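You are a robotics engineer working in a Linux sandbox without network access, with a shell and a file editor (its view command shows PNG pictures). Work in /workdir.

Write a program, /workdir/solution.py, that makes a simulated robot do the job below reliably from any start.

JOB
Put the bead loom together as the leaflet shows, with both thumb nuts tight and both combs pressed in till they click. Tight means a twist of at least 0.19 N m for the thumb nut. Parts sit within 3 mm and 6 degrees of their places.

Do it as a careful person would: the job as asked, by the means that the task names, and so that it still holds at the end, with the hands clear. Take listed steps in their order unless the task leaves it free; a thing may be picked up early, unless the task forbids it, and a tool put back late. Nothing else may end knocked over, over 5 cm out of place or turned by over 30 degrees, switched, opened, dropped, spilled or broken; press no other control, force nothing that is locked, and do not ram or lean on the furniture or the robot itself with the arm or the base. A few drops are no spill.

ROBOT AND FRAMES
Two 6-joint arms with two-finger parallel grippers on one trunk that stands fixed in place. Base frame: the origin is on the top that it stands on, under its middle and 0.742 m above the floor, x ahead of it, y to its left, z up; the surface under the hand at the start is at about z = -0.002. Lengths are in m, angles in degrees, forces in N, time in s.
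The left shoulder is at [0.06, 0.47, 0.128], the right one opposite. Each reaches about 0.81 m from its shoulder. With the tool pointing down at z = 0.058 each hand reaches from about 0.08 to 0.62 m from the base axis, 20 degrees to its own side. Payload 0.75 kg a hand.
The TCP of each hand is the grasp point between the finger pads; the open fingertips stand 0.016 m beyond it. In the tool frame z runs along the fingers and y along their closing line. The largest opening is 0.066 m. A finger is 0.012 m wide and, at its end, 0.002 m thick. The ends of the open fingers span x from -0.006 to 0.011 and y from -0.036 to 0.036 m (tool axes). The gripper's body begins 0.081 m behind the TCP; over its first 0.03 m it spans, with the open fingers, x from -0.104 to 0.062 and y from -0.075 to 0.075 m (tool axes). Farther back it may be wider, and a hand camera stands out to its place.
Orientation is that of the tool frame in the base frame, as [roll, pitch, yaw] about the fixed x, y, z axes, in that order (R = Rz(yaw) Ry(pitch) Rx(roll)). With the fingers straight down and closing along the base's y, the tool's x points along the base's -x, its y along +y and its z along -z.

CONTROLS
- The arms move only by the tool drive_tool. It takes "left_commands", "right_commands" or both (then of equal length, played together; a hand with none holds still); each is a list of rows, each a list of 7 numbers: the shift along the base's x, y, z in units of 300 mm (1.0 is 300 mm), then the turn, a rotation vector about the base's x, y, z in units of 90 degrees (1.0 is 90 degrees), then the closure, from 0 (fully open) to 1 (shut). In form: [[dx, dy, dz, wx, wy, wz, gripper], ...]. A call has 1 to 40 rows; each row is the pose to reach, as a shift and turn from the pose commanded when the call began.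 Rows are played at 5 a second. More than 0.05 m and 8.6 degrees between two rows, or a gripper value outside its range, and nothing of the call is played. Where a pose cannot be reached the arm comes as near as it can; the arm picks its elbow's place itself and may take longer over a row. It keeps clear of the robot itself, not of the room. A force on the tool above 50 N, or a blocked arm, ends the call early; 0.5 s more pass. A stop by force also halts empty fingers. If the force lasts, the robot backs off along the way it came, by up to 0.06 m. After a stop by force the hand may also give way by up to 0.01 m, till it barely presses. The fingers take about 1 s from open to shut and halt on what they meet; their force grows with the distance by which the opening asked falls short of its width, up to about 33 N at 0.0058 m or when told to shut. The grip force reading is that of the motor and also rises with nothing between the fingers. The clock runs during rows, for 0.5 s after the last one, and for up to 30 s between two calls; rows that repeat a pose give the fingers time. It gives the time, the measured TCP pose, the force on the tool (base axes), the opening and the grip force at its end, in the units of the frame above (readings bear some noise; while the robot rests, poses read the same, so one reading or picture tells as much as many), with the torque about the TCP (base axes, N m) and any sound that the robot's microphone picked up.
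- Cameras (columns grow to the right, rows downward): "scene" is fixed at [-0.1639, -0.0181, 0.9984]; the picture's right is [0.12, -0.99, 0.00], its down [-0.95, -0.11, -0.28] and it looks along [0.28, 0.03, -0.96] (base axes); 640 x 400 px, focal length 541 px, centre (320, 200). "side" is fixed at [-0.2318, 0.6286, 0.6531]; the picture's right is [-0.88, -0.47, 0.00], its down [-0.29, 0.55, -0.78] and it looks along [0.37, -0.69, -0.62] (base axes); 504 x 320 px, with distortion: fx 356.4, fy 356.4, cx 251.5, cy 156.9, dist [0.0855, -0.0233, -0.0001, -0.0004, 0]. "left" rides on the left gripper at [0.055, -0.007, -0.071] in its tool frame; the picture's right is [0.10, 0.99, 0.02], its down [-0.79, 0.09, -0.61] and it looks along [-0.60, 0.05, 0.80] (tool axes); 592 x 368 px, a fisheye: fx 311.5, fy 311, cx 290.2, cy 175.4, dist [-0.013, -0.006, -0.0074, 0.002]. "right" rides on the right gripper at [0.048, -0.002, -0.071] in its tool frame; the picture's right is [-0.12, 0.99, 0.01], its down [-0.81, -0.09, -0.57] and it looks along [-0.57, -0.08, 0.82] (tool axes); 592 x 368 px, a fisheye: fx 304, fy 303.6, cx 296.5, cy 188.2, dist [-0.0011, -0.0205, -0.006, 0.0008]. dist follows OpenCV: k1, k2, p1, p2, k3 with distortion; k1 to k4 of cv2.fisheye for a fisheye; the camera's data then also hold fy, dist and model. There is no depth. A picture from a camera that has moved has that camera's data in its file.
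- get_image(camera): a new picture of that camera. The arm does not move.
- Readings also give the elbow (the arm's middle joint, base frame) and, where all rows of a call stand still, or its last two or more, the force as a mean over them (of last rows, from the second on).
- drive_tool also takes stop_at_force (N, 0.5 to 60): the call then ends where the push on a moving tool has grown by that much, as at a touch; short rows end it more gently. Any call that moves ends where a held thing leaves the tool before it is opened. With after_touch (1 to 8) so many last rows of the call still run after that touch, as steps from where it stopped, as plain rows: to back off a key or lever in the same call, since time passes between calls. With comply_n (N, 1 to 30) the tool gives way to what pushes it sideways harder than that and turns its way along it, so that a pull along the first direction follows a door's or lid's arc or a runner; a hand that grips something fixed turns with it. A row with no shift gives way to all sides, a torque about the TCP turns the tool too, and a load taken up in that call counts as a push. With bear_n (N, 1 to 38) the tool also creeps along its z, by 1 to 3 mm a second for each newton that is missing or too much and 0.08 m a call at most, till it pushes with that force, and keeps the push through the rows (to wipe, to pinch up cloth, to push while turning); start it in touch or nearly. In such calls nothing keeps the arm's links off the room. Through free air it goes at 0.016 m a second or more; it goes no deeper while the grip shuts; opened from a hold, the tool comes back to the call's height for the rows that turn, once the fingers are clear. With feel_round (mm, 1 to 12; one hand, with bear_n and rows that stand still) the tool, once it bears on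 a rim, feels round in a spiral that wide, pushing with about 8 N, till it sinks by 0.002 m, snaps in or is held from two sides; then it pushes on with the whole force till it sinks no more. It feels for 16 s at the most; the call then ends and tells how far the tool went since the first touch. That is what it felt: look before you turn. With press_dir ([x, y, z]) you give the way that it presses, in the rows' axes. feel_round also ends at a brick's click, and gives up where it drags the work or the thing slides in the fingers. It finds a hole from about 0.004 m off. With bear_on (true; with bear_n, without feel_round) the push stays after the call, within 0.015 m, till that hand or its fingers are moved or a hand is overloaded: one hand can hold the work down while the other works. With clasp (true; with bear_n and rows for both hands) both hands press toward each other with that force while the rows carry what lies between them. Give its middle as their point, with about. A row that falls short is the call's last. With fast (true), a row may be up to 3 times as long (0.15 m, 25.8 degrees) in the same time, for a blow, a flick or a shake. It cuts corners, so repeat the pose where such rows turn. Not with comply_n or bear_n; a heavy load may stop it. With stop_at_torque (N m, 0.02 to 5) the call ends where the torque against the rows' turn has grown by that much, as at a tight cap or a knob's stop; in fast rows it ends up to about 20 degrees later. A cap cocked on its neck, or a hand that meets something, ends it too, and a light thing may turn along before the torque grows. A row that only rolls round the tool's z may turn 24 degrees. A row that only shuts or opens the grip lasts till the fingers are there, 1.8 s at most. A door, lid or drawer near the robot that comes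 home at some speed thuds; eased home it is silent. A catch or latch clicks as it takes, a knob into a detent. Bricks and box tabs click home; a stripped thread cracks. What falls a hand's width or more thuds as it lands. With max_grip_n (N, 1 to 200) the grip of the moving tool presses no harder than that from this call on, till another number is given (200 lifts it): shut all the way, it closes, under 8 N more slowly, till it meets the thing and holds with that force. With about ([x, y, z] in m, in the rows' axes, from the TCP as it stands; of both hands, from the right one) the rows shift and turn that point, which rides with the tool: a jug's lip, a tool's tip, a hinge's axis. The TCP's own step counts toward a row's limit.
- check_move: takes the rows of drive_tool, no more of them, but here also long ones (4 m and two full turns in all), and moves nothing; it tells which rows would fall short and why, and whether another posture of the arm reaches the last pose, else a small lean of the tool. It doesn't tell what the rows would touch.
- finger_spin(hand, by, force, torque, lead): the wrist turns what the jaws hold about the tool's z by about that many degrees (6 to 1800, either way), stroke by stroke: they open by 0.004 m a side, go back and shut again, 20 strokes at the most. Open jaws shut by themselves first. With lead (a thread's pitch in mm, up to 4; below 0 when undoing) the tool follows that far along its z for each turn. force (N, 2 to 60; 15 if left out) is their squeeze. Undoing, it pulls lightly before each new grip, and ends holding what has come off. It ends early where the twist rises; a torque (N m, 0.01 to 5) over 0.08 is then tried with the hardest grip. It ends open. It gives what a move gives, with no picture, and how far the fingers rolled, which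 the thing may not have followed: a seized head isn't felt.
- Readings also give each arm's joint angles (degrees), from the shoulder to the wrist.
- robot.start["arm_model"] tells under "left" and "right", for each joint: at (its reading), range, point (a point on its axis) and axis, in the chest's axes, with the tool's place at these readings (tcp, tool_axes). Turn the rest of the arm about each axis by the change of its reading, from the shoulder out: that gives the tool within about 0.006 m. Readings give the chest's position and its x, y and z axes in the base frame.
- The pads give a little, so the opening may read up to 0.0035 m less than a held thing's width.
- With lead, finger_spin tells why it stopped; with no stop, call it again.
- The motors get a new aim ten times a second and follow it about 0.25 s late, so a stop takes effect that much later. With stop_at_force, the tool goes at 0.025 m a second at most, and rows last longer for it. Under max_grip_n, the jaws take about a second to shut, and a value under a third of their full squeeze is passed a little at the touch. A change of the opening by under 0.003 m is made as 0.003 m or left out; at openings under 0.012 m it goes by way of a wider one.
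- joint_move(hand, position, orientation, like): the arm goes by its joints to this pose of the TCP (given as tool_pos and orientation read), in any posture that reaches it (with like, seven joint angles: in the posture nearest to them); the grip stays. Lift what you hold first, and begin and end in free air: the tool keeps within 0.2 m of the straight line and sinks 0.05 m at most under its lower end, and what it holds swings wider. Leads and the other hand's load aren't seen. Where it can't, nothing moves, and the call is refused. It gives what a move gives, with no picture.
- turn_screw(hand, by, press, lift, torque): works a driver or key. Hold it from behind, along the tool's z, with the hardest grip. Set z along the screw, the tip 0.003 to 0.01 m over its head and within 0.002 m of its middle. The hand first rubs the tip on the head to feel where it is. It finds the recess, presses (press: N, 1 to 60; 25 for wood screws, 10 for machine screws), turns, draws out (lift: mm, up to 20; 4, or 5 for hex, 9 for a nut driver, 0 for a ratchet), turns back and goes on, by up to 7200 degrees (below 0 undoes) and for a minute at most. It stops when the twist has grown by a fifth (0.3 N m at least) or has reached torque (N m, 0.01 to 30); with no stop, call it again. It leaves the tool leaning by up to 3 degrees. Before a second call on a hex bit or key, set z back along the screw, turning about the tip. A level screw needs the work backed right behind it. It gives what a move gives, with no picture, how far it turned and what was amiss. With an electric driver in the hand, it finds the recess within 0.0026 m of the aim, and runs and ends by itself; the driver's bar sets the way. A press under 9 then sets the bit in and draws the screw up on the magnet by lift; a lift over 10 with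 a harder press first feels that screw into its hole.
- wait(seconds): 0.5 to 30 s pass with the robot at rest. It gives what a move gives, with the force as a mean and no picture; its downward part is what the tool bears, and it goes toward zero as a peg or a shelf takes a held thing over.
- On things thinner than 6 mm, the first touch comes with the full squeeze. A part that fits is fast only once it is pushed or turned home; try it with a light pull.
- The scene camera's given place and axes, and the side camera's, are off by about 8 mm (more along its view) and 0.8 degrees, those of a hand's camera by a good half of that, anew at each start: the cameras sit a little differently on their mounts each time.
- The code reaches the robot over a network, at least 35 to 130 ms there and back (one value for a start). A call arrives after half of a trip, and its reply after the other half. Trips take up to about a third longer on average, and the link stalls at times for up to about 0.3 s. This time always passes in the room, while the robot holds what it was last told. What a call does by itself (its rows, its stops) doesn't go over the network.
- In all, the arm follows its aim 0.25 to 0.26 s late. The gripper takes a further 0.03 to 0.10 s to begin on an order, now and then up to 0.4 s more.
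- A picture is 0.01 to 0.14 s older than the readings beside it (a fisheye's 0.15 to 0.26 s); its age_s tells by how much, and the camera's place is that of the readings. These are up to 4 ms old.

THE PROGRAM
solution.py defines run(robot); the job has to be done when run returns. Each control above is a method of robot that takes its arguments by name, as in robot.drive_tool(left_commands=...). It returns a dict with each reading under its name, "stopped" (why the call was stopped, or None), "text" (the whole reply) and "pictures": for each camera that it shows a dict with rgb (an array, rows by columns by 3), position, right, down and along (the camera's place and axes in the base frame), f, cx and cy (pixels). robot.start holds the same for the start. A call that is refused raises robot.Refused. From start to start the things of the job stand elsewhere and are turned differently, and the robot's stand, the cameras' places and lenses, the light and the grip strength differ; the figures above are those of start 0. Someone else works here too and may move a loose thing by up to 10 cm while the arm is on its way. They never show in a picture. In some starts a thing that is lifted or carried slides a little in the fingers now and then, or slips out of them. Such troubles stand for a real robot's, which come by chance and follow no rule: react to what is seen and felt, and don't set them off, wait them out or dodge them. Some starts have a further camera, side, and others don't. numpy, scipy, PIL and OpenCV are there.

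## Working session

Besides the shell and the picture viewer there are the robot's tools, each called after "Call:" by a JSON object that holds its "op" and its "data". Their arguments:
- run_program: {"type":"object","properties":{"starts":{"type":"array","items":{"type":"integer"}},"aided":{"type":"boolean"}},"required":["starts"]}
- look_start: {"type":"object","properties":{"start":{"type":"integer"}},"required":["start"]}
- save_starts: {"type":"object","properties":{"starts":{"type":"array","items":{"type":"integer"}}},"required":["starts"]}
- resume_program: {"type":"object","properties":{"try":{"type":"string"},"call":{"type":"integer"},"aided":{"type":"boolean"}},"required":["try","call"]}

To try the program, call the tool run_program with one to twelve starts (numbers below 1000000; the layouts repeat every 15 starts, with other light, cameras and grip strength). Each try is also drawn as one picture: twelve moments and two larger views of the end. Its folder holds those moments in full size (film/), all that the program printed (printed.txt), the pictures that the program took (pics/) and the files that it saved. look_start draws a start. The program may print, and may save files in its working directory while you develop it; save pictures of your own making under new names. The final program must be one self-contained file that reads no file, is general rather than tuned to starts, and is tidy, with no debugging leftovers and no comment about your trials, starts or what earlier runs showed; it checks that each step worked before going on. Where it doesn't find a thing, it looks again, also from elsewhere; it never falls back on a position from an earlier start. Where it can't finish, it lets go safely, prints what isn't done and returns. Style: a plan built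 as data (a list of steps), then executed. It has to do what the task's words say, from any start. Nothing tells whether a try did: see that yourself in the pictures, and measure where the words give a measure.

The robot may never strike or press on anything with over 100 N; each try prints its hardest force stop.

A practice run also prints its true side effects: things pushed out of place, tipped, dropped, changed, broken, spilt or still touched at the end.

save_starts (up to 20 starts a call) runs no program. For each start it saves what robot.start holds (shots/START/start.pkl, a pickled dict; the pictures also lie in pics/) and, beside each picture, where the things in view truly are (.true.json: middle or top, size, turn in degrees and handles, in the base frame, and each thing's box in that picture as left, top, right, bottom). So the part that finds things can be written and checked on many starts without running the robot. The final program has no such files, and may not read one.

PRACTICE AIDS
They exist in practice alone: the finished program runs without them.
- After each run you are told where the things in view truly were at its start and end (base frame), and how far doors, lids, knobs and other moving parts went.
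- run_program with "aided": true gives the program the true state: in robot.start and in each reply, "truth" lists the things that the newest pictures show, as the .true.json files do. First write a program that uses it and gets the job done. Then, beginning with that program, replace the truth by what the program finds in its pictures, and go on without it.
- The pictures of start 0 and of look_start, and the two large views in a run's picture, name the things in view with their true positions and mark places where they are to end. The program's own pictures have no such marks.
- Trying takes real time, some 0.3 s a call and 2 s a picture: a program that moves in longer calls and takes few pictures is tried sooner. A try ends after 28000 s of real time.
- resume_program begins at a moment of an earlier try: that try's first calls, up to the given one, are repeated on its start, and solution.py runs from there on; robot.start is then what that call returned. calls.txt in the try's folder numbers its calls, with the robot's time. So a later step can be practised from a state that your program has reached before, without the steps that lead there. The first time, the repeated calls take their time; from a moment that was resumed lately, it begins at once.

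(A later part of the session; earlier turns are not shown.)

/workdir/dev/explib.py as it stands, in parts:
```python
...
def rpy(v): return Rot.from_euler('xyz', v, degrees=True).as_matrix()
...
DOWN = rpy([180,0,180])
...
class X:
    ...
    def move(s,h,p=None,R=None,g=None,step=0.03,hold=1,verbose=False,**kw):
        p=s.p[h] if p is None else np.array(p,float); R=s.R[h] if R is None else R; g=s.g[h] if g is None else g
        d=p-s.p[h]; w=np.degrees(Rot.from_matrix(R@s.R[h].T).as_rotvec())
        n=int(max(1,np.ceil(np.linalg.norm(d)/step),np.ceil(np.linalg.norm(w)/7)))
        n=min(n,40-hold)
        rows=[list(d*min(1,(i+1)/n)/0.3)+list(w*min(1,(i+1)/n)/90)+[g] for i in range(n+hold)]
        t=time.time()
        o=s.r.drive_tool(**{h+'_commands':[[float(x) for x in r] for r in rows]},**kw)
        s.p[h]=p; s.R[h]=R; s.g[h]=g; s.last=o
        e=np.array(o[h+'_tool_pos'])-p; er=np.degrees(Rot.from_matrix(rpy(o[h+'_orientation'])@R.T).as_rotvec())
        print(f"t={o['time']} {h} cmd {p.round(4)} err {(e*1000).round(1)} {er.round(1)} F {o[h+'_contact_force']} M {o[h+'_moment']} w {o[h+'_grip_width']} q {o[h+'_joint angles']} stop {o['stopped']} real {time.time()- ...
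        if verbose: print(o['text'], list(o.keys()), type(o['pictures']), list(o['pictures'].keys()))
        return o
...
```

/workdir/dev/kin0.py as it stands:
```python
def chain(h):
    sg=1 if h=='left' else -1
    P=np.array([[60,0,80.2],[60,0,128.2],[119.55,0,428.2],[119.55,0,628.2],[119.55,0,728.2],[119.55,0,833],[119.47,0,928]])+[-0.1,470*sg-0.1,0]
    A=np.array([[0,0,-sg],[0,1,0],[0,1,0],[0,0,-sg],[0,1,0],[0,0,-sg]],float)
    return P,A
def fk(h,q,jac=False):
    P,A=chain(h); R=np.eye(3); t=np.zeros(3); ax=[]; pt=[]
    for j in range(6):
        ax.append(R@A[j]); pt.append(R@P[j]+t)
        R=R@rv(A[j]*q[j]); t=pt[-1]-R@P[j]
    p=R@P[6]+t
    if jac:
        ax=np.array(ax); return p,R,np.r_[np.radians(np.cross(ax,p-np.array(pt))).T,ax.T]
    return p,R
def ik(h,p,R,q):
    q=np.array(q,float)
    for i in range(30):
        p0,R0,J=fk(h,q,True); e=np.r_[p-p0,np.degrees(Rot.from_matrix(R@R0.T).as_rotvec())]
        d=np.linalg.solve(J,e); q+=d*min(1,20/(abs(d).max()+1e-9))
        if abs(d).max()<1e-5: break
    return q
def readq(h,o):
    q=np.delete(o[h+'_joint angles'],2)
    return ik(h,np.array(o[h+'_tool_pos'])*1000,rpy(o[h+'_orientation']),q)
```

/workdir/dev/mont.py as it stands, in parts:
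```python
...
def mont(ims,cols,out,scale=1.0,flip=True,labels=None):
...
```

Call:
{"op": "run_program", "data": {"starts": [0,15], "aided": true}}

```text
start 0: the program ran to its end; ended at 241 s after 206 calls; force stops 0; side effects: none; picture: runs/003_start0/film.png
truly, at the start (base frame, m): loom base middle [0.138, 0.01, 0.024], turned -85.0 degrees; loom end middle [0.181, 0.246, 0.042], turned 8.0 degrees; roller middle [0.127, 0.32, 0.02], turned -82.0 degrees; loom end middle [0.236, -0.221, 0.042], turned 1.0 degrees; roller middle [0.194, -0.302, 0.02], turned -89.0 degrees; thread spool middle [0.283, -0.3, 0.031], turned -89.0 degrees; warp comb middle [0.056, 0.228, 0.022], turned 8.0 degrees; thumb nut middle [0.039, 0.307, 0.022], turned 98.0 degrees; warp comb middle [0.109, -0.223, 0.022], turned 1.0 degrees; thumb nut middle [0.105, -0.304, 0.022], turned 91.0 degrees; loom leaflet middle [0.421, 0.037, 0.13], turned -87.0 degrees; right loom parts board middle [0.193, -0.258, 0.008], turned -89.0 degrees; brooch back middle [0.361, 0.37, 0.033], turned -84.0 degrees; left loom parts board middle [0.134, 0.276, 0.008], turned -82.0 degrees; wire jig plate middle [0.451, -0.324, 0.006], turned -84.0 degrees; steel bench block middle [0.361, 0.37, 0.011], turned -84.0 degrees
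truly, at the end (base frame, m): loom base middle [0.138, 0.01, 0.024], turned -85.0 degrees; loom end middle [0.181, 0.246, 0.042], turned 8.0 degrees; roller middle [0.127, 0.32, 0.02], turned -82.0 degrees; loom end middle [0.236, -0.221, 0.042], turned 1.0 degrees; roller middle [0.194, -0.302, 0.02], turned -89.0 degrees; thread spool middle [0.283, -0.3, 0.031], turned -89.0 degrees; warp comb middle [0.056, 0.228, 0.022], turned 8.0 degrees; thumb nut middle [0.039, 0.307, 0.022], turned 98.0 degrees; warp comb middle [0.109, -0.223, 0.022], turned 1.0 degrees; thumb nut middle [0.105, -0.304, 0.022], turned 91.0 degrees; right loom parts board middle [0.193, -0.258, 0.008], turned -89.0 degrees; brooch back middle [0.361, 0.37, 0.033], turned -84.0 degrees; steel bench block middle [0.361, 0.37, 0.011], turned -84.0 degrees; left loom parts board middle [0.134, 0.276, 0.008], turned -82.0 degrees; wire jig plate middle [0.451, -0.324, 0.006], turned -84.0 degrees; loom leaflet middle [0.421, 0.037, 0.13], turned -87.0 degrees
1.8
shot 48 part left 0.7
t=220.2 left cmd [0.14 0.13 0.07] err [-1.2  3.5 -3.1] [ 1.7  0.4 -0.4] F [2.9, -7.9, -1.2] M [0.18, -0.01, -0.04] w 0.0661 q [76.8, 6.6, 0.0, 114.0, 0.0, 61.1, 76.4] stop None real 1.5
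shot 49 part left 0.7
t=222.1 left cmd [0.145 0.09  0.07 ] err [-1.   5.4  3.2] [ 0.4  0.1 -0.2] F [-1.9, 9.1, -0.7] M [-0.27, -0.11, -0.01] w 0.0661 q [77.3, 11.6, 0.0, 105.6, 0.0, 63.2, 77.1] stop None real 0.8
shot 50 part left 0.9
t=223.7 left cmd [0.165 0.09  0.07 ] err [-2.9  4.   2.8] [ 0.4  0.1 -0.1] F [-2.7, 10.0, -1.1] M [-0.28, -0.14, -0.03] w 0.0661 q [74.8, 12.6, 0.0, 104.3, 0.0, 63.6, 74.6] stop None real 0.7
shot 51 part left 0.7
t=225.3 left cmd [0.145 0.09  0.07 ] err [-1.   2.   1.5] [ 0.7  0.2 -0.2] F [1.7, -5.5, 1.6] M [0.06, 0.01, -0.03] w 0.0661 q [77.5, 12.5, 0.0, 104.7, 0.1, 63.6, 77.2] stop None real 0.7
shot 52 part left 0.8
t=226.9 left cmd [0.125 0.09  0.07 ] err [-0.2  3.8 -2.6] [ 1.6  0.3 -0.2] F [1.6, -8.6, -0.3] M [0.25, 0.01, -0.04] w 0.0661 q [80.2, 12.4, 0.0, 105.6, 0.1, 63.5, 79.9] stop None real 0.8
shot 53 part left 0.8
t=228.6 left cmd [0.145 0.09  0.07 ] err [-3.1  6.3 -2.4] [ 1.5  0.3 -0.1] F [-1.5, 3.9, -2.9] M [0.0, -0.07, 0.01] w 0.0661 q [77.6, 12.5, 0.0, 105.5, 0.1, 63.6, 77.4] stop None real 0.8
shot 54 part left 0.8
t=230.6 left cmd [0.145 0.09  0.07 ] err [-1.9  5.4 -1.6] [ 1.4  0.2 -0.4] F [0.0, 4.2, -1.5] M [0.18, 0.0, -0.02] w 0.0661 q [77.5, 12.5, 0.0, 105.3, -0.1, 63.6, 92.1] stop None real 1.0
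shot 55 part left 0.9
t=232.6 left cmd [0.145 0.09  0.07 ] err [-1.5  4.2 -0.6] [1.1 0.2 0.1] F [-1.0, 0.8, -0.3] M [0.05, -0.07, -0.03] w 0.0661 q [77.5, 12.5, 0.0, 105.1, 0.0, 63.6, 77.5] stop None real 0.9
shot 56 part left 0.8
t=234.6 left cmd [0.145 0.09  0.07 ] err [-1.4  4.2 -0.6] [1.1 0.2 0.1] F [0.7, 0.7, 0.6] M [0.26, -0.02, -0.01] w 0.0661 q [77.5, 12.5, 0.0, 105.1, 0.0, 63.6, 62.5] stop None real 1.0
shot 57 part left 0.8
t=236.7 left cmd [0.145 0.09  0.07 ] err [-1.9  4.1 -0.6] [ 1.1  0.3 -0.4] F [0.3, -1.1, -0.3] M [0.23, 0.03, -0.04] w 0.0661 q [77.5, 12.5, 0.0, 105.1, 0.0, 63.6, 77.0] stop None real 1.0
shot 58 part left 0.8
t=238.3 left cmd [0.2  0.08 0.11] err [-1.7  4.8  2.3] [ 0.4  0.2 -0.1] F [-3.1, 9.6, -2.0] M [-0.25, -0.14, 0.01] w 0.0661 q [70.2, 13.1, 0.0, 95.3, 0.1, 72.0, 70.1] stop None real 0.7
t=240.9 left cmd [0.27 0.3  0.2 ] err [ 1.  -1.5  2.9] [ 0.4  0.7 -0.1] F [6.3, -5.7, 2.5] M [-0.1, -0.27, 0.0] w 0.0661 q [39.0, -15.6, 0.0, 111.5, 0.2, 85.1, 38.9] stop None real 1.5

start 15: the program ran to its end; ended at 220 s after 206 calls; force stops 0; side effects: none; picture: runs/003_start15/film.png
truly, at the start (base frame, m): loom base middle [0.138, 0.01, 0.024], turned -85.0 degrees; loom end middle [0.181, 0.246, 0.042], turned 8.0 degrees; roller middle [0.127, 0.32, 0.02], turned -82.0 degrees; loom end middle [0.236, -0.221, 0.042], turned 1.0 degrees; roller middle [0.194, -0.302, 0.02], turned -89.0 degrees; thread spool middle [0.284, -0.3, 0.031], turned -89.0 degrees; warp comb middle [0.056, 0.228, 0.022], turned 8.0 degrees; thumb nut middle [0.039, 0.307, 0.022], turned 98.0 degrees; warp comb middle [0.109, -0.223, 0.022], turned 1.0 degrees; thumb nut middle [0.105, -0.304, 0.022], turned 91.0 degrees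; loom leaflet middle [0.421, 0.038, 0.13], turned -87.0 degrees; brooch back middle [0.361, 0.37, 0.033], turned -84.0 degrees; steel bench block middle [0.361, 0.37, 0.011], turned -84.0 degrees; right loom parts board middle [0.193, -0.258, 0.008], turned -89.0 degrees; wire jig plate middle [0.451, -0.324, 0.006], turned -84.0 degrees; left loom parts board middle [0.134, 0.276, 0.008], turned -82.0 degrees
truly, at the end (base frame, m): loom base middle [0.138, 0.01, 0.024], turned -85.0 degrees; loom end middle [0.181, 0.246, 0.042], turned 8.0 degrees; roller middle [0.127, 0.32, 0.02], turned -82.0 degrees; loom end middle [0.236, -0.221, 0.042], turned 1.0 degrees; roller middle [0.194, -0.302, 0.02], turned -89.0 degrees; thread spool middle [0.284, -0.3, 0.031], turned -89.0 degrees; warp comb middle [0.056, 0.228, 0.022], turned 8.0 degrees; thumb nut middle [0.039, 0.307, 0.022], turned 98.0 degrees; warp comb middle [0.109, -0.223, 0.022], turned 1.0 degrees; thumb nut middle [0.105, -0.304, 0.022], turned 91.0 degrees; brooch back middle [0.361, 0.37, 0.033], turned -84.0 degrees; right loom parts board middle [0.193, -0.258, 0.008], turned -89.0 degrees; steel bench block middle [0.361, 0.37, 0.011], turned -84.0 degrees; left loom parts board middle [0.134, 0.276, 0.008], turned -82.0 degrees; wire jig plate middle [0.451, -0.324, 0.006], turned -84.0 degrees; loom leaflet middle [0.421, 0.038, 0.13], turned -87.0 degrees
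 None real 1.8
shot 48 part left 0.7
t=201.6 left cmd [0.14 0.13 0.07] err [-1.4  2.2 -2.8] [ 1.6  0.2 -0.5] F [1.8, -8.9, -0.6] M [0.29, 0.02, -0.05] w 0.066 q [77.0, 6.6, 0.0, 113.9, -0.1, 61.1, 76.5] stop None real 1.7
shot 49 part left 0.7
t=203.2 left cmd [0.145 0.09  0.07 ] err [0.1 4.3 2. ] [ 0.3 -0.1 -0.3] F [-1.3, 7.9, -1.3] M [-0.25, -0.09, -0.03] w 0.066 q [77.3, 11.8, 0.0, 105.5, -0.1, 63.0, 77.0] stop None real 0.9
shot 50 part left 1.0
t=204.7 left cmd [0.165 0.09  0.07 ] err [-1.3  4.1  1.8] [ 0.4 -0.  -0.2] F [-3.8, 8.1, -0.8] M [-0.17, -0.1, 0.0] w 0.066 q [74.7, 12.6, 0.0, 104.3, -0.1, 63.4, 74.5] stop None real 0.8
shot 51 part left 0.8
t=206.1 left cmd [0.145 0.09  0.07 ] err [2.3 1.6 0.9] [ 0.6 -0.  -0.3] F [1.6, -5.4, 1.5] M [0.1, -0.03, -0.02] w 0.066 q [77.1, 12.6, 0.0, 104.6, -0.1, 63.4, 76.8] stop None real 0.8
shot 52 part left 0.7
t=207.5 left cmd [0.125 0.09  0.07 ] err [ 1.1  1.6 -2.1] [ 1.2  0.1 -0.2] F [1.7, -7.6, 1.1] M [0.24, 0.07, -0.02] w 0.066 q [80.1, 12.5, 0.0, 105.4, -0.1, 63.3, 79.9] stop None real 0.7
shot 53 part left 0.7
t=208.9 left cmd [0.145 0.09  0.07 ] err [-0.9  4.9 -2. ] [ 1.2  0.1 -0.2] F [-1.1, 4.1, -4.4] M [-0.27, -0.08, 0.0] w 0.066 q [77.4, 12.6, 0.0, 105.3, -0.1, 63.4, 77.3] stop None real 0.7
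shot 54 part left 0.7
t=210.8 left cmd [0.145 0.09  0.07 ] err [-0.6  4.4 -1.1] [ 1.2  0.  -0.4] F [-1.5, 4.3, -3.6] M [-0.12, -0.1, -0.03] w 0.066 q [77.5, 12.6, 0.0, 105.1, -0.2, 63.5, 92.2] stop None real 0.9
shot 55 part left 0.7
t=212.6 left cmd [0.145 0.09  0.07 ] err [-0.6  4.4 -1.1] [1.2 0.  0.1] F [-0.4, 0.4, -1.2] M [0.16, -0.04, 0.01] w 0.066 q [77.5, 12.6, 0.0, 105.1, -0.2, 63.5, 77.6] stop None real 0.9
shot 56 part left 0.8
t=214.5 left cmd [0.145 0.09  0.07 ] err [-0.6  4.4 -1.1] [1.1 0.  0.2] F [0.6, 0.1, -1.0] M [0.15, 0.0, -0.01] w 0.066 q [77.5, 12.6, 0.0, 105.1, -0.2, 63.5, 62.7] stop None real 0.9
shot 57 part left 0.8
t=216.3 left cmd [0.145 0.09  0.07 ] err [-0.9  4.3 -1.1] [ 1.2  0.1 -0.6] F [-1.3, 3.1, -2.0] M [0.05, -0.03, -0.04] w 0.066 q [77.4, 12.6, 0.0, 105.1, -0.1, 63.5, 76.8] stop None real 0.9
shot 58 part left 0.7
t=217.8 left cmd [0.2  0.08 0.11] err [-2.   2.5  2.7] [ 0.4 -0.2  0.1] F [-2.3, 9.7, -3.0] M [-0.29, -0.07, 0.04] w 0.066 q [70.6, 13.4, 0.0, 94.8, -0.3, 72.1, 70.7] stop None real 0.9
t=220.3 left cmd [0.27 0.3  0.2 ] err [0.5 0.1 0.3] [ 0.5  0.3 -0. ] F [5.1, -6.0, 1.6] M [-0.12, -0.28, 0.01] w 0.066 q [39.1, -16.1, 0.0, 112.3, -0.2, 84.3, 39.1] stop None real 1.4
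```

```bash
cd /workdir; cat > dev/plot.py <<'E'
import numpy as np,cv2
def plot(series,size=(420,300),title=''):
    W=np.full((size[1],size[0],3),255,np.uint8)
    A=np.concatenate([np.c_[x,y] for x,y in series]); lo,hi=A.min(0),A.max(0)+1e-9
    f=lambda p:np.c_[30+(p[:,0]-lo[0])/(hi[0]-lo[0])*(size[0]-40),size[1]-20-(p[:,1]-lo[1])/(hi[1]-lo[1])*(size[1]-45)].astype(int)
    cols=[(255,0,0),(0,0,255),(0,150,0),(200,0,200),(0,150,200),(0,0,0)]
    for k,(x,y) in enumerate(series):
        p=f(np.c_[x,y]); cv2.polylines(W,[p],False,cols[k%6],1,cv2.LINE_AA)
        for a in p: cv2.circle(W,tuple(map(int,a)),2,cols[k%6],-1)
    cv2.putText(W,f'{title} x {lo[0]:.2f}..{hi[0]:.2f} y {lo[1]:.2f}..{hi[1]:.2f}',(5,14),0,0.45,(0,0,0),1)
    return W
E
python3 - <<'E'
import sys; sys.path.insert(0,'dev')
import pickle,numpy as np
from plot import plot; from mont import mont
S=[pickle.load(open(f'runs/003_start{k}/steps.pkl','rb')) for k in (0,15)]
ims=[]
for j in range(6):
    ser=[]
    for s in S:
        c=np.array([a[0][j] for a in s]); q=np.array([a[1][j] for a in s]); m=(c.max()+c.min())/2
        ser.append((c-m,q-m))
    ims.append(plot(ser,title=f'j{j}'))
mont(ims,3,'/tmp/m2.png',flip=False)
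L=pickle.load(open('runs/003_start15/log.pkl','rb'))
mont([L[i]['pic']['rgb'] for i in (1,3,5,30,33,34)],3,'/tmp/m.jpg',1.0)
print([L[i]['read']['right_grip_width'] for i in range(1,6)],[L[i]['read']['left_grip_width'] for i in range(30,35)])
E
```

```text
[0.066, 0.046, 0.0299, 0.013, 0.0] [0.066, 0.046, 0.0299, 0.013, 0.0]
```

View /tmp/m2.png

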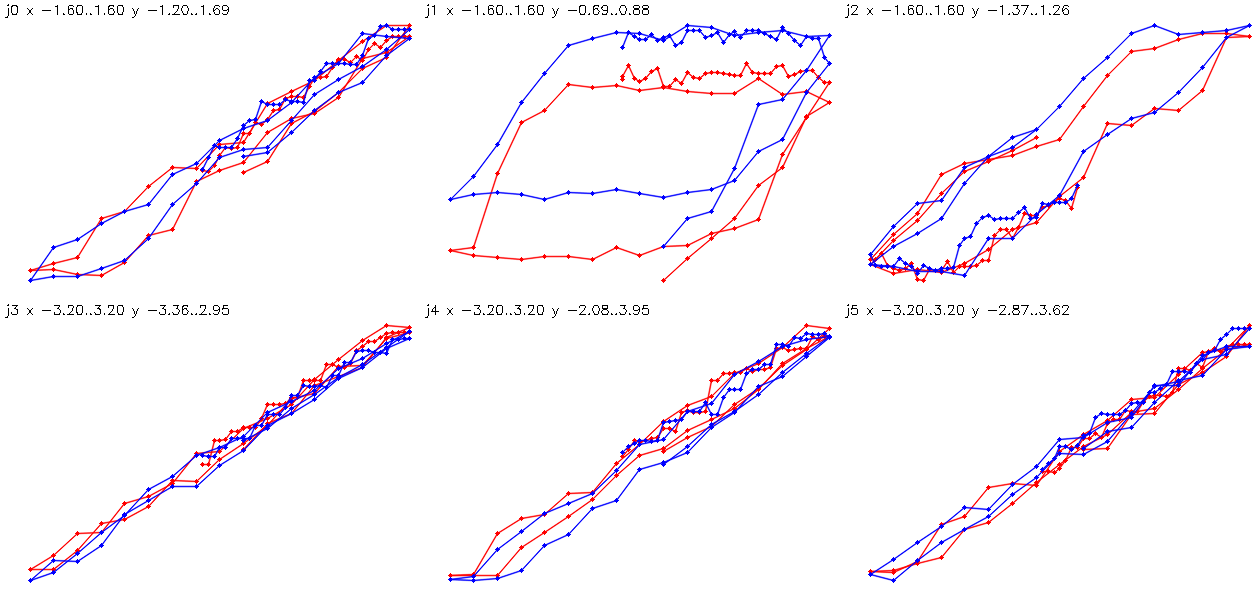

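View /tmp/m.jpg

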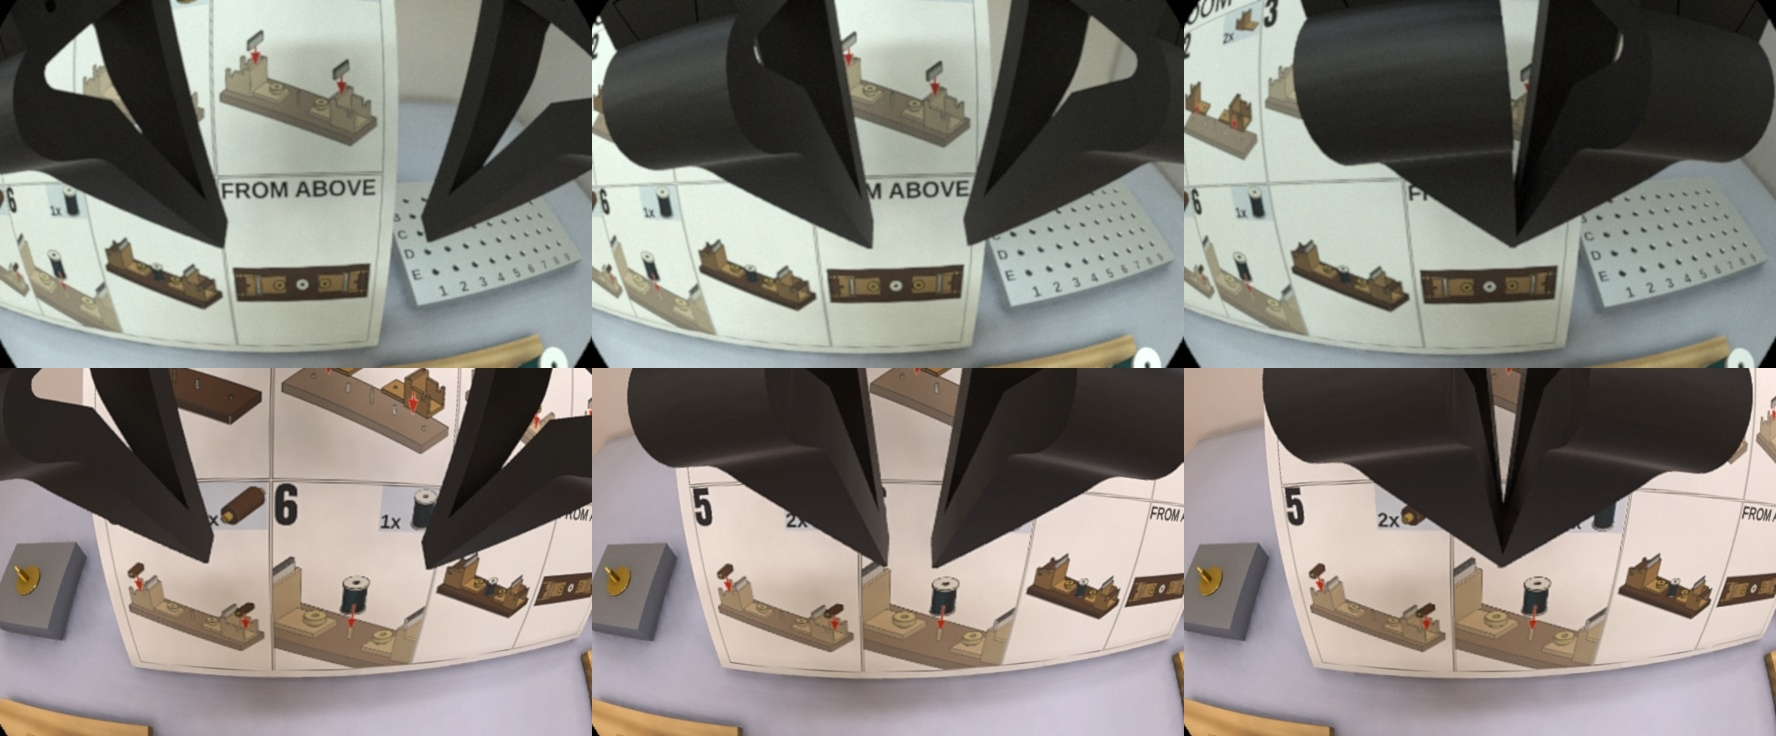

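```bash
cd /workdir; python3 - <<'E'
import pickle,numpy as np
np.set_printoptions(suppress=True,linewidth=200,precision=2)
s=pickle.load(open(f'runs/003_start0/steps.pkl','rb'))
q0=s[15][0]
for a in s[22:62]: print(f'{(a[0]-q0)[0]:5.2f}',(a[1]-q0),a[2])
E
```

```text
-1.40 [-1.01 -0.49  1.13 -2.76 -1.95 -2.68] [3.8, 11.3, 0.0]
-1.60 [-1.1  -0.51  1.15 -3.09 -1.98 -2.65] [4.2, 10.4, -0.3]
-1.40 [-1.09 -0.54  1.17 -3.09 -1.97 -2.64] [4.9, 11.5, 0.1]
-1.20 [-1.14 -0.55  1.17 -2.62 -1.98 -2.45] [3.5, 7.9, -1.4]
-1.00 [-1.16 -0.57  1.11 -1.96 -1.31 -2.3 ] [-2.4, -3.9, -3.4]
-0.80 [-1.01 -0.55  1.02 -1.85 -0.95 -1.59] [-1.0, -4.2, -4.3]
-0.60 [-0.7  -0.54  0.99 -1.53 -0.58 -1.4 ] [-0.9, -4.1, -4.0]
-0.40 [-0.63 -0.56  0.74 -0.9  -0.18 -0.93] [-1.9, -5.1, -4.2]
-0.20 [-0.09 -0.49  0.42 -0.91  0.39 -0.4 ] [-2.2, -6.7, -3.1]
 0.00 [ 0.04 -0.54  0.08 -0.38  0.86  0.06] [-1.7, -8.7, -2.7]
 0.20 [ 0.13 -0.49  0.    0.03  1.02  0.52] [-1.3, -4.6, -1.1]
 0.40 [ 0.47 -0.48 -0.09  0.46  1.45  0.82] [-3.0, -6.2, -1.7]
 0.60 [ 0.63 -0.4  -0.12  1.13  1.72  1.38] [-3.7, -10.0, -1.9]
 0.80 [ 0.68 -0.37 -0.16  1.27  1.98  1.49] [-1.6, -10.2, -2.4]
 1.00 [ 0.86 -0.32 -0.28  1.92  2.44  1.98] [-2.6, -8.9, -1.6]
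 1.20 [ 1.31  0.08 -0.68  1.95  3.05  2.51] [-2.7, -10.4, -1.7]
 1.40 [ 1.38  0.31 -0.89  2.61  3.4   2.98] [-2.9, -10.5, -2.2]
 1.60 [ 1.56  0.53 -1.16  2.76  3.69  3.12] [-1.7, -9.2, -0.7]
 1.55 [ 1.56  0.53 -1.16  2.76  3.69  3.12] [-2.4, -9.1, -0.9]
 1.50 [ 1.56  0.56 -1.1   2.76  3.6   3.11] [-3.1, -9.1, -1.4]
 1.45 [ 1.56  0.6  -1.22  2.76  3.68  3.12] [-4.0, -9.2, -2.2]
 1.40 [ 1.52  0.6  -1.25  2.75  3.4   3.08] [0.4, 1.1, 2.6]
 1.35 [ 1.44  0.6  -1.27  2.64  3.4   2.94] [-2.6, -6.2, -1.5]
 1.30 [ 1.49  0.58 -1.25  2.54  3.37  3.01] [-3.0, -5.7, -0.9]
 1.25 [ 1.41  0.56 -1.2   2.54  3.34  2.93] [-2.7, -5.1, -0.7]
 1.20 [ 1.28  0.63 -1.37  2.42  3.42  2.55] [-0.8, -2.0, 0.6]
 1.15 [ 1.33  0.63 -1.37  2.32  3.4   2.63] [-1.5, -2.3, 0.5]
 1.10 [ 1.27  0.58 -1.26  2.01  2.94  2.45] [-0.2, 1.4, 2.8]
 1.05 [ 1.3   0.59 -1.27  1.91  2.91  2.52] [0.2, 2.2, 2.6]
 1.00 [ 1.3   0.59 -1.27  1.91  2.91  2.52] [-0.9, -1.1, 0.5]
 0.95 [ 1.21  0.59 -1.17  1.99  2.86  1.9 ] [1.2, 5.3, 2.7]
 0.90 [ 1.11  0.64 -1.29  1.98  2.93  1.81] [-1.2, -0.5, 0.2]
 0.85 [ 1.1   0.57 -1.23  1.58  2.82  1.81] [0.3, 2.7, 2.5]
 0.80 [ 1.1   0.57 -1.23  1.58  2.82  1.81] [0.9, 3.6, 2.3]
 0.75 [ 0.99  0.58 -1.23  1.58  2.81  1.81] [-1.0, 2.0, 1.5]
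 0.70 [ 0.86  0.59 -1.22  1.58  2.8   1.68] [0.4, 0.9, 1.3]
 0.65 [ 0.88  0.59 -1.17  1.17  2.63  1.42] [1.1, 2.2, 1.2]
 0.60 [ 0.88  0.59 -1.17  1.17  2.63  1.42] [0.9, 3.1, 2.4]
 0.55 [ 0.85  0.58 -0.91  1.    1.9   1.44] [1.9, 6.0, 2.0]
 0.50 [ 0.73  0.55 -0.84  1.    1.87  1.22] [1.2, 2.7, -0.9]
```

```bash
cd /workdir; cat dev/explib.py dev/kin0.py > dev/ek.py; python3 - <<'E'
import sys; sys.path.insert(0,'dev')
from ek import *
np.set_printoptions(suppress=True,linewidth=200,precision=2)
s=pickle.load(open(f'runs/003_start0/steps.pkl','rb'))
D=np.array([a[1]-np.delete(a[4],2) for a in s]); print('ik - joint reading',D.mean(0),D.std(0))
E=[]
for a in s:
    p,R=fk('right',a[1]); p2,R2=fk('right',np.delete(a[4],2)); E.append(np.r_[p-p2,np.degrees(Rot.from_matrix(R@R2.T).as_rotvec())])
print('pose - fk',np.mean(E,0),np.std(E,0))
q0=s[15][0]
for a in s[36:76:2]: print(f'{(a[0]-q0)[0]:5.2f}',(np.delete(a[4],2)-q0), fk('right',a[1])[0])
L=pickle.load(open('runs/003_start0/log.pkl','rb'))
A=[];B=[]
for l in L:
    if l['cam']!='right': continue
    p=l['pic']; Rc=np.c_[p['right'],p['down'],p['along']]; R=rpy(l['read']['right_orientation'])
    p2,R2=fk('right',np.delete(l['read']['right_joint angles'],2))
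    A.append(np.r_[R.T@(p['position']-l['read']['right_tool_pos'])*1000,np.degrees(Rot.from_matrix(R.T@Rc).as_rotvec())])
    B.append(np.r_[R2.T@(p['position']*1000-p2),np.degrees(Rot.from_matrix(R2.T@Rc).as_rotvec())])
print(np.mean(A,0),np.std(A,0));print(np.mean(B,0),np.std(B,0))
print([l['pic']['age_s'] for l in L[:10]])
E
```

```text
ik - joint reading [ 0.02  0.01  0.   -0.05 -0.04  0.07] [0.04 0.03 0.05 0.04 0.05 0.05]
pose - fk [ 0.09  0.11 -0.07  0.02 -0.06 -0.04] [0.27 0.22 0.22 0.05 0.05 0.05]
 1.00 [ 0.84 -0.32 -0.29  1.9   2.41  1.94] [185.8 -82.4 113.9]
 1.40 [ 1.34  0.28 -0.89  2.7   3.41  2.94] [179.9 -80.9 112.6]
 1.55 [ 1.54  0.48 -1.19  2.8   3.71  3.04] [178.3 -80.1 112.4]
 1.45 [ 1.54  0.58 -1.29  2.8   3.81  3.04] [178.4 -79.8 112.2]
 1.35 [ 1.44  0.58 -1.29  2.6   3.41  2.94] [180.  -79.  112.4]
 1.25 [ 1.34  0.58 -1.29  2.6   3.41  2.84] [180.5 -79.3 112.3]
 1.15 [ 1.34  0.58 -1.29  2.4   3.41  2.44] [181.9 -79.1 112.6]
 1.05 [ 1.24  0.58 -1.29  2.    2.91  2.44] [183.8 -78.5 112.3]
 0.95 [ 1.24  0.58 -1.19  2.    2.91  1.94] [184.1 -78.9 111.8]
 0.85 [ 1.04  0.58 -1.19  1.6   2.81  1.74] [186.3 -79.2 112.2]
 0.75 [ 1.04  0.58 -1.19  1.6   2.81  1.74] [187.  -79.4 112.1]
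 0.65 [ 0.84  0.58 -1.19  1.2   2.71  1.34] [189.2 -79.8 111.7]
 0.55 [ 0.84  0.58 -0.89  1.1   2.01  1.34] [190.3 -78.9 110.4]
 0.45 [ 0.64  0.58 -0.89  1.1   2.01  1.14] [191.2 -79.4 110.3]
 0.35 [ 0.54  0.58 -0.89  0.7   2.01  0.74] [193.3 -80.3 110.4]
 0.25 [ 0.44  0.58 -0.79  0.5   1.51  0.64] [195.  -80.1 109.9]
 0.15 [ 0.34  0.58 -0.59  0.3   1.31  0.54] [196.5 -80.3 108.7]
 0.05 [ 0.34  0.58 -0.59  0.2   1.31  0.04] [197.1 -80.6 108.8]
-0.05 [ 0.04  0.58 -0.59  0.2   1.31 -0.26] [198.5 -81.1 108.8]
-0.15 [ 0.04  0.58 -0.39 -0.4   0.91 -0.16] [200.9 -81.4 108. ]
[ 47.52  -3.01 -70.43 -25.65 -30.06  93.18] [0.15 0.15 0.15 0.05 0.04 0.03]
[ 47.47  -2.89 -70.32 -25.68 -30.08  93.22] [0.17 0.22 0.19 0.04 0.04 0.05]
[0.06, 0.243, 0.243, 0.243, 0.24, 0.243, 0.231, 0.221, 0.245, 0.227]
```

```bash
cd /workdir; sed -i 's/^        print(f"t={o/        if verbose: print(f"t={o/; s/^        print(.shot.*$//' dev/explib.py; cat dev/explib.py dev/kin0.py > dev/ek.py; cp dev/ek.py solution.py; cat >> solution.py <<'E'
def run(robot):
    x=X(robot); S={}
    h='right'
    for a in('left','right'): x.R[a]=DOWN
    def rec(k,o): S.setdefault(k,[]).append((ik(h,x.p[h]*1000,x.R[h],readq(h,o)),readq(h,o),o[h+'_contact_force'],o['time']))
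    def path(Q):
        rows=[]
        for q in Q:
            p,R=fk(h,q); rows.append([float(v) for v in np.r_[(p/1000-x.p[h])/0.3,np.degrees(Rot.from_matrix(R@x.R[h].T).as_rotvec())/90,0]])
        x.p[h]=p/1000; x.R[h]=R; x.last=robot.drive_tool(right_commands=rows); return x.last
    x.move('left',[0.25,0.27,0.24])
    P=np.array([0.17,-0.09,0.11]); x.move(h,P,DOWN)
    c=P.copy()
    for i in range(16):
        x.move(h,c+[0,0,0.02],step=0.01); o=x.move(h,c,step=0.005,hold=2); rec('ilc',o)
        if i>=6: c+=0.8*(P-o[h+'_tool_pos'])
    q0=ik(h,P*1000,DOWN,readq(h,o))
    sg=np.array([1,2.0,-1.5,1,1,1])
    rng=np.random.default_rng(0)
    for i in range(16):
        q=q0+(rng.uniform(-.3,.3,6) if i>5 else 0)
        o=path([q-sg*k for k in (1,1.5,1.5,1,0.5,0,0)]); rec('ramp',o)
    amp=np.array([.6,1.8,-1.,1,1,1])
    for i in range(14):
        q=q0+(rng.uniform(-.3,.3,6) if i>3 else 0)
        o=path([q+amp*(1-k/24)*[1,1,-1,-1][k%4] for k in range(25)]); rec('dither',o)
    for j,st,n in((0,0.03,40),(2,0.06,50),(4,0.08,30),(3,0.08,25),(1,0.1,40)):
        q=q0.copy(); path([q,q])
        for i in range(n):
            q[j]+=st; rec(f'j{j}',path([q]))
    pickle.dump(S,open('steps.pkl','wb'))
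E
```

```text
(no output)
```

Call:
{"op": "run_program", "data": {"starts": [1], "aided": true}}

```text
start 1: the program ran to its end; ended at 315 s after 254 calls; force stops 0; side effects: none; picture: runs/004_start1/film.png
truly, at the start (base frame, m): loom base middle [0.153, -0.004, 0.023], turned -84.0 degrees; loom end middle [0.174, 0.241, 0.04], turned 2.0 degrees; roller middle [0.132, 0.314, 0.02], turned -88.0 degrees; loom end middle [0.212, -0.229, 0.04], turned 4.0 degrees; roller middle [0.177, -0.306, 0.02], turned -86.0 degrees; thread spool middle [0.259, -0.301, 0.03], turned -86.0 degrees; warp comb middle [0.057, 0.237, 0.021], turned 2.0 degrees; thumb nut middle [0.05, 0.311, 0.021], turned 92.0 degrees; warp comb middle [0.095, -0.236, 0.021], turned 4.0 degrees; thumb nut middle [0.095, -0.311, 0.021], turned 94.0 degrees; loom leaflet middle [0.408, 0.047, 0.132], turned -88.0 degrees; brooch back middle [0.376, 0.359, 0.033], turned -86.0 degrees; steel bench block middle [0.376, 0.359, 0.012], turned -86.0 degrees; left loom parts board middle [0.134, 0.274, 0.009], turned -88.0 degrees; right loom parts board middle [0.175, -0.265, 0.009], turned -86.0 degrees; wire jig plate middle [0.44, -0.339, 0.007], turned -86.0 degrees
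truly, at the end (base frame, m): loom base middle [0.153, -0.004, 0.023], turned -84.0 degrees; loom end middle [0.174, 0.241, 0.04], turned 2.0 degrees; roller middle [0.132, 0.314, 0.02], turned -88.0 degrees; loom end middle [0.212, -0.229, 0.04], turned 4.0 degrees; roller middle [0.177, -0.306, 0.02], turned -86.0 degrees; thread spool middle [0.259, -0.301, 0.03], turned -86.0 degrees; warp comb middle [0.057, 0.237, 0.021], turned 2.0 degrees; thumb nut middle [0.05, 0.311, 0.021], turned 92.0 degrees; warp comb middle [0.095, -0.236, 0.021], turned 4.0 degrees; thumb nut middle [0.095, -0.311, 0.021], turned 94.0 degrees; right loom parts board middle [0.175, -0.265, 0.009], turned -86.0 degrees; brooch back middle [0.376, 0.359, 0.033], turned -86.0 degrees; left loom parts board middle [0.134, 0.274, 0.009], turned -88.0 degrees; steel bench block middle [0.376, 0.359, 0.012], turned -86.0 degrees; loom leaflet middle [0.408, 0.047, 0.132], turned -88.0 degrees; wire jig plate middle [0.44, -0.339, 0.007], turned -86.0 degrees
```

```bash
cd /workdir; python3 - <<'E'
import sys; sys.path.insert(0,'dev')
from ek import *
from plot import plot; from mont import mont
np.set_printoptions(suppress=True,linewidth=200,precision=2)
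S=pickle.load(open(f'runs/004_start1/steps.pkl','rb'))
for k in('ilc','ramp','dither'):
    print(k)
    for a in S[k]: print(a[1]-a[0], fk('right',a[1])[0]-(fk('right',a[0])[0] if k!='ilc' else [170,-90,110]))
ims=[]
for j in(0,1,2,3,4):
    s=S[f'j{j}']; c=np.array([a[0][j] for a in s]); Q=np.array([a[1]-s[0][0] for a in s])
    ims.append(plot([(c-c[0],Q[:,i]) for i in range(6)],title=f'j{j}'))
mont(ims,3,'/tmp/m2.png',flip=False)
E
```

```text
ilc
[ 0.09 -0.92 -0.42 -0.15  1.09  0.23] [-0.5 -1.3  8.4]
[ 0.13 -0.9  -0.33 -0.14  0.98  0.18] [-0.8 -1.3  7.8]
[ 0.12 -0.75 -0.42 -0.14  0.93  0.17] [-0.6 -0.7  7.3]
[ 0.17 -0.71 -0.56 -0.17  1.13  0.23] [-0.8 -0.6  7.7]
[ 0.13 -0.76 -0.13 -0.1   0.87  0.16] [-1.1 -1.9  5.9]
[ 0.15 -0.71 -0.47 -0.17  1.02  0.2 ] [-0.7 -0.8  7.2]
[ 0.14 -0.78 -0.45 -0.14  0.98  0.19] [-0.7 -0.7  7.6]
[ 0.19 -0.85 -0.28 -0.18  0.99  0.35] [-0.6 -0.8  1.2]
[ 0.12 -0.7  -0.57 -0.18  1.12  0.28] [0.6 0.7 0.6]
[ 0.17 -0.67 -0.2  -0.13  0.94  0.22] [-0.7 -1.  -1.9]
[ 0.08 -0.66 -0.45 -0.1   1.09  0.21] [0.6 0.4 0.8]
[ 0.05 -0.65 -0.38 -0.13  1.1   0.19] [ 0.3 -0.4 -0.3]
[-0.01 -0.74 -0.28 -0.1   0.99  0.03] [ 0.3 -0.3  0.1]
[ 0.11 -0.75 -0.55 -0.1   1.27  0.15] [-0.6  0.6  1.4]
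[ 0.18 -0.74 -0.26 -0.1   0.97  0.21] [-0.7 -0.2 -1.2]
[ 0.06 -0.71 -0.23 -0.18  0.79  0.22] [ 1.   0.1 -0.6]
ramp
[ 0.16 -1.01  0.94 -0.32  0.4   0.27] [-1.7 -5.8  2.3]
[-0.07 -0.82  0.7  -0.35  0.54  0.05] [ 0.1 -5.6  2.2]
[-0.01 -0.89  0.94 -0.35  0.37  0.01] [-0.5 -6.1  1.5]
[ 0.02 -0.9   0.67 -0.25  0.69  0.1 ] [-0.9 -5.6  2.9]
[ 0.16 -0.83  0.8  -0.53  0.31  0.14] [-0.8 -5.   1.8]
[-0.02 -0.94  0.64 -0.53  0.57  0.05] [ 0.4 -5.4  3.3]
[ 0.2  -0.77  0.25 -0.51  0.84  0.19] [-0.8  -4.    4.08]
[ 0.15 -0.83  0.39 -0.6   0.82  0.43] [-0.42 -4.75  3.78]
[-0.02 -0.71  0.5  -0.56  0.45  0.03] [ 0.79 -4.39  2.45]
[ 0.09 -0.83  0.75 -0.47  0.42  0.11] [-0.53 -5.26  1.98]
[ 0.14 -0.89  0.65 -0.55  0.76  0.11] [-0.79 -5.83  2.88]
[ 0.09 -0.91  0.74 -0.29  0.6  -0.03] [-1.24 -5.61  2.56]
[ 0.22 -0.87  0.59 -0.46  0.42  0.2 ] [-1.18 -4.16  3.09]
[ 0.11 -0.83  0.53 -0.37  0.7   0.34] [-0.95 -4.93  3.1 ]
[ 0.28 -0.89  0.5  -0.65  0.62  0.47] [-1.05 -4.38  3.71]
[ 0.02 -0.9   0.52 -0.28  0.75  0.13] [-0.71 -5.13  3.6 ]
dither
[ 0.16  0.33  0.16 -0.17  0.82  0.42] [-1.6 -3.5 -3. ]
[ 0.13  0.23 -0.09 -0.14  1.07  0.27] [-1.3 -3.1 -1.1]
[ 0.    0.4   0.05 -0.18  0.85  0.06] [-0.4 -3.4 -3. ]
[ 0.15  0.41 -0.08 -0.14  0.88  0.39] [-1.3 -2.5 -2.4]
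[ 0.3   0.13 -0.04 -0.27  0.82  0.32] [-1.92 -2.23 -0.67]
[ 0.09  0.3   0.16 -0.23  0.82  0.21] [-0.96 -3.7  -2.77]
[ 0.19  0.15  0.02 -0.32  0.73  0.38] [-0.98 -2.56 -1.12]
[ 0.21  0.13  0.02 -0.11  0.81  0.35] [-1.88 -2.58 -1.01]
[ 0.27  0.23 -0.09 -0.3   1.06  0.29] [-1.75 -2.92 -1.11]
[ 0.1   0.27  0.04 -0.21  0.87  0.28] [-0.93 -3.21 -1.99]
[ 0.08  0.31 -0.24 -0.23  0.98  0.13] [-0.42 -2.23 -0.9 ]
[ 0.12  0.26 -0.06 -0.1   0.75  0.27] [-1.14 -2.11 -1.43]
[ 0.09  0.3   0.07 -0.27  0.69  0.19] [-0.57 -2.87 -2.41]
[ 0.12  0.36 -0.11 -0.17  1.03  0.38] [-1.12 -2.96 -1.89]
```

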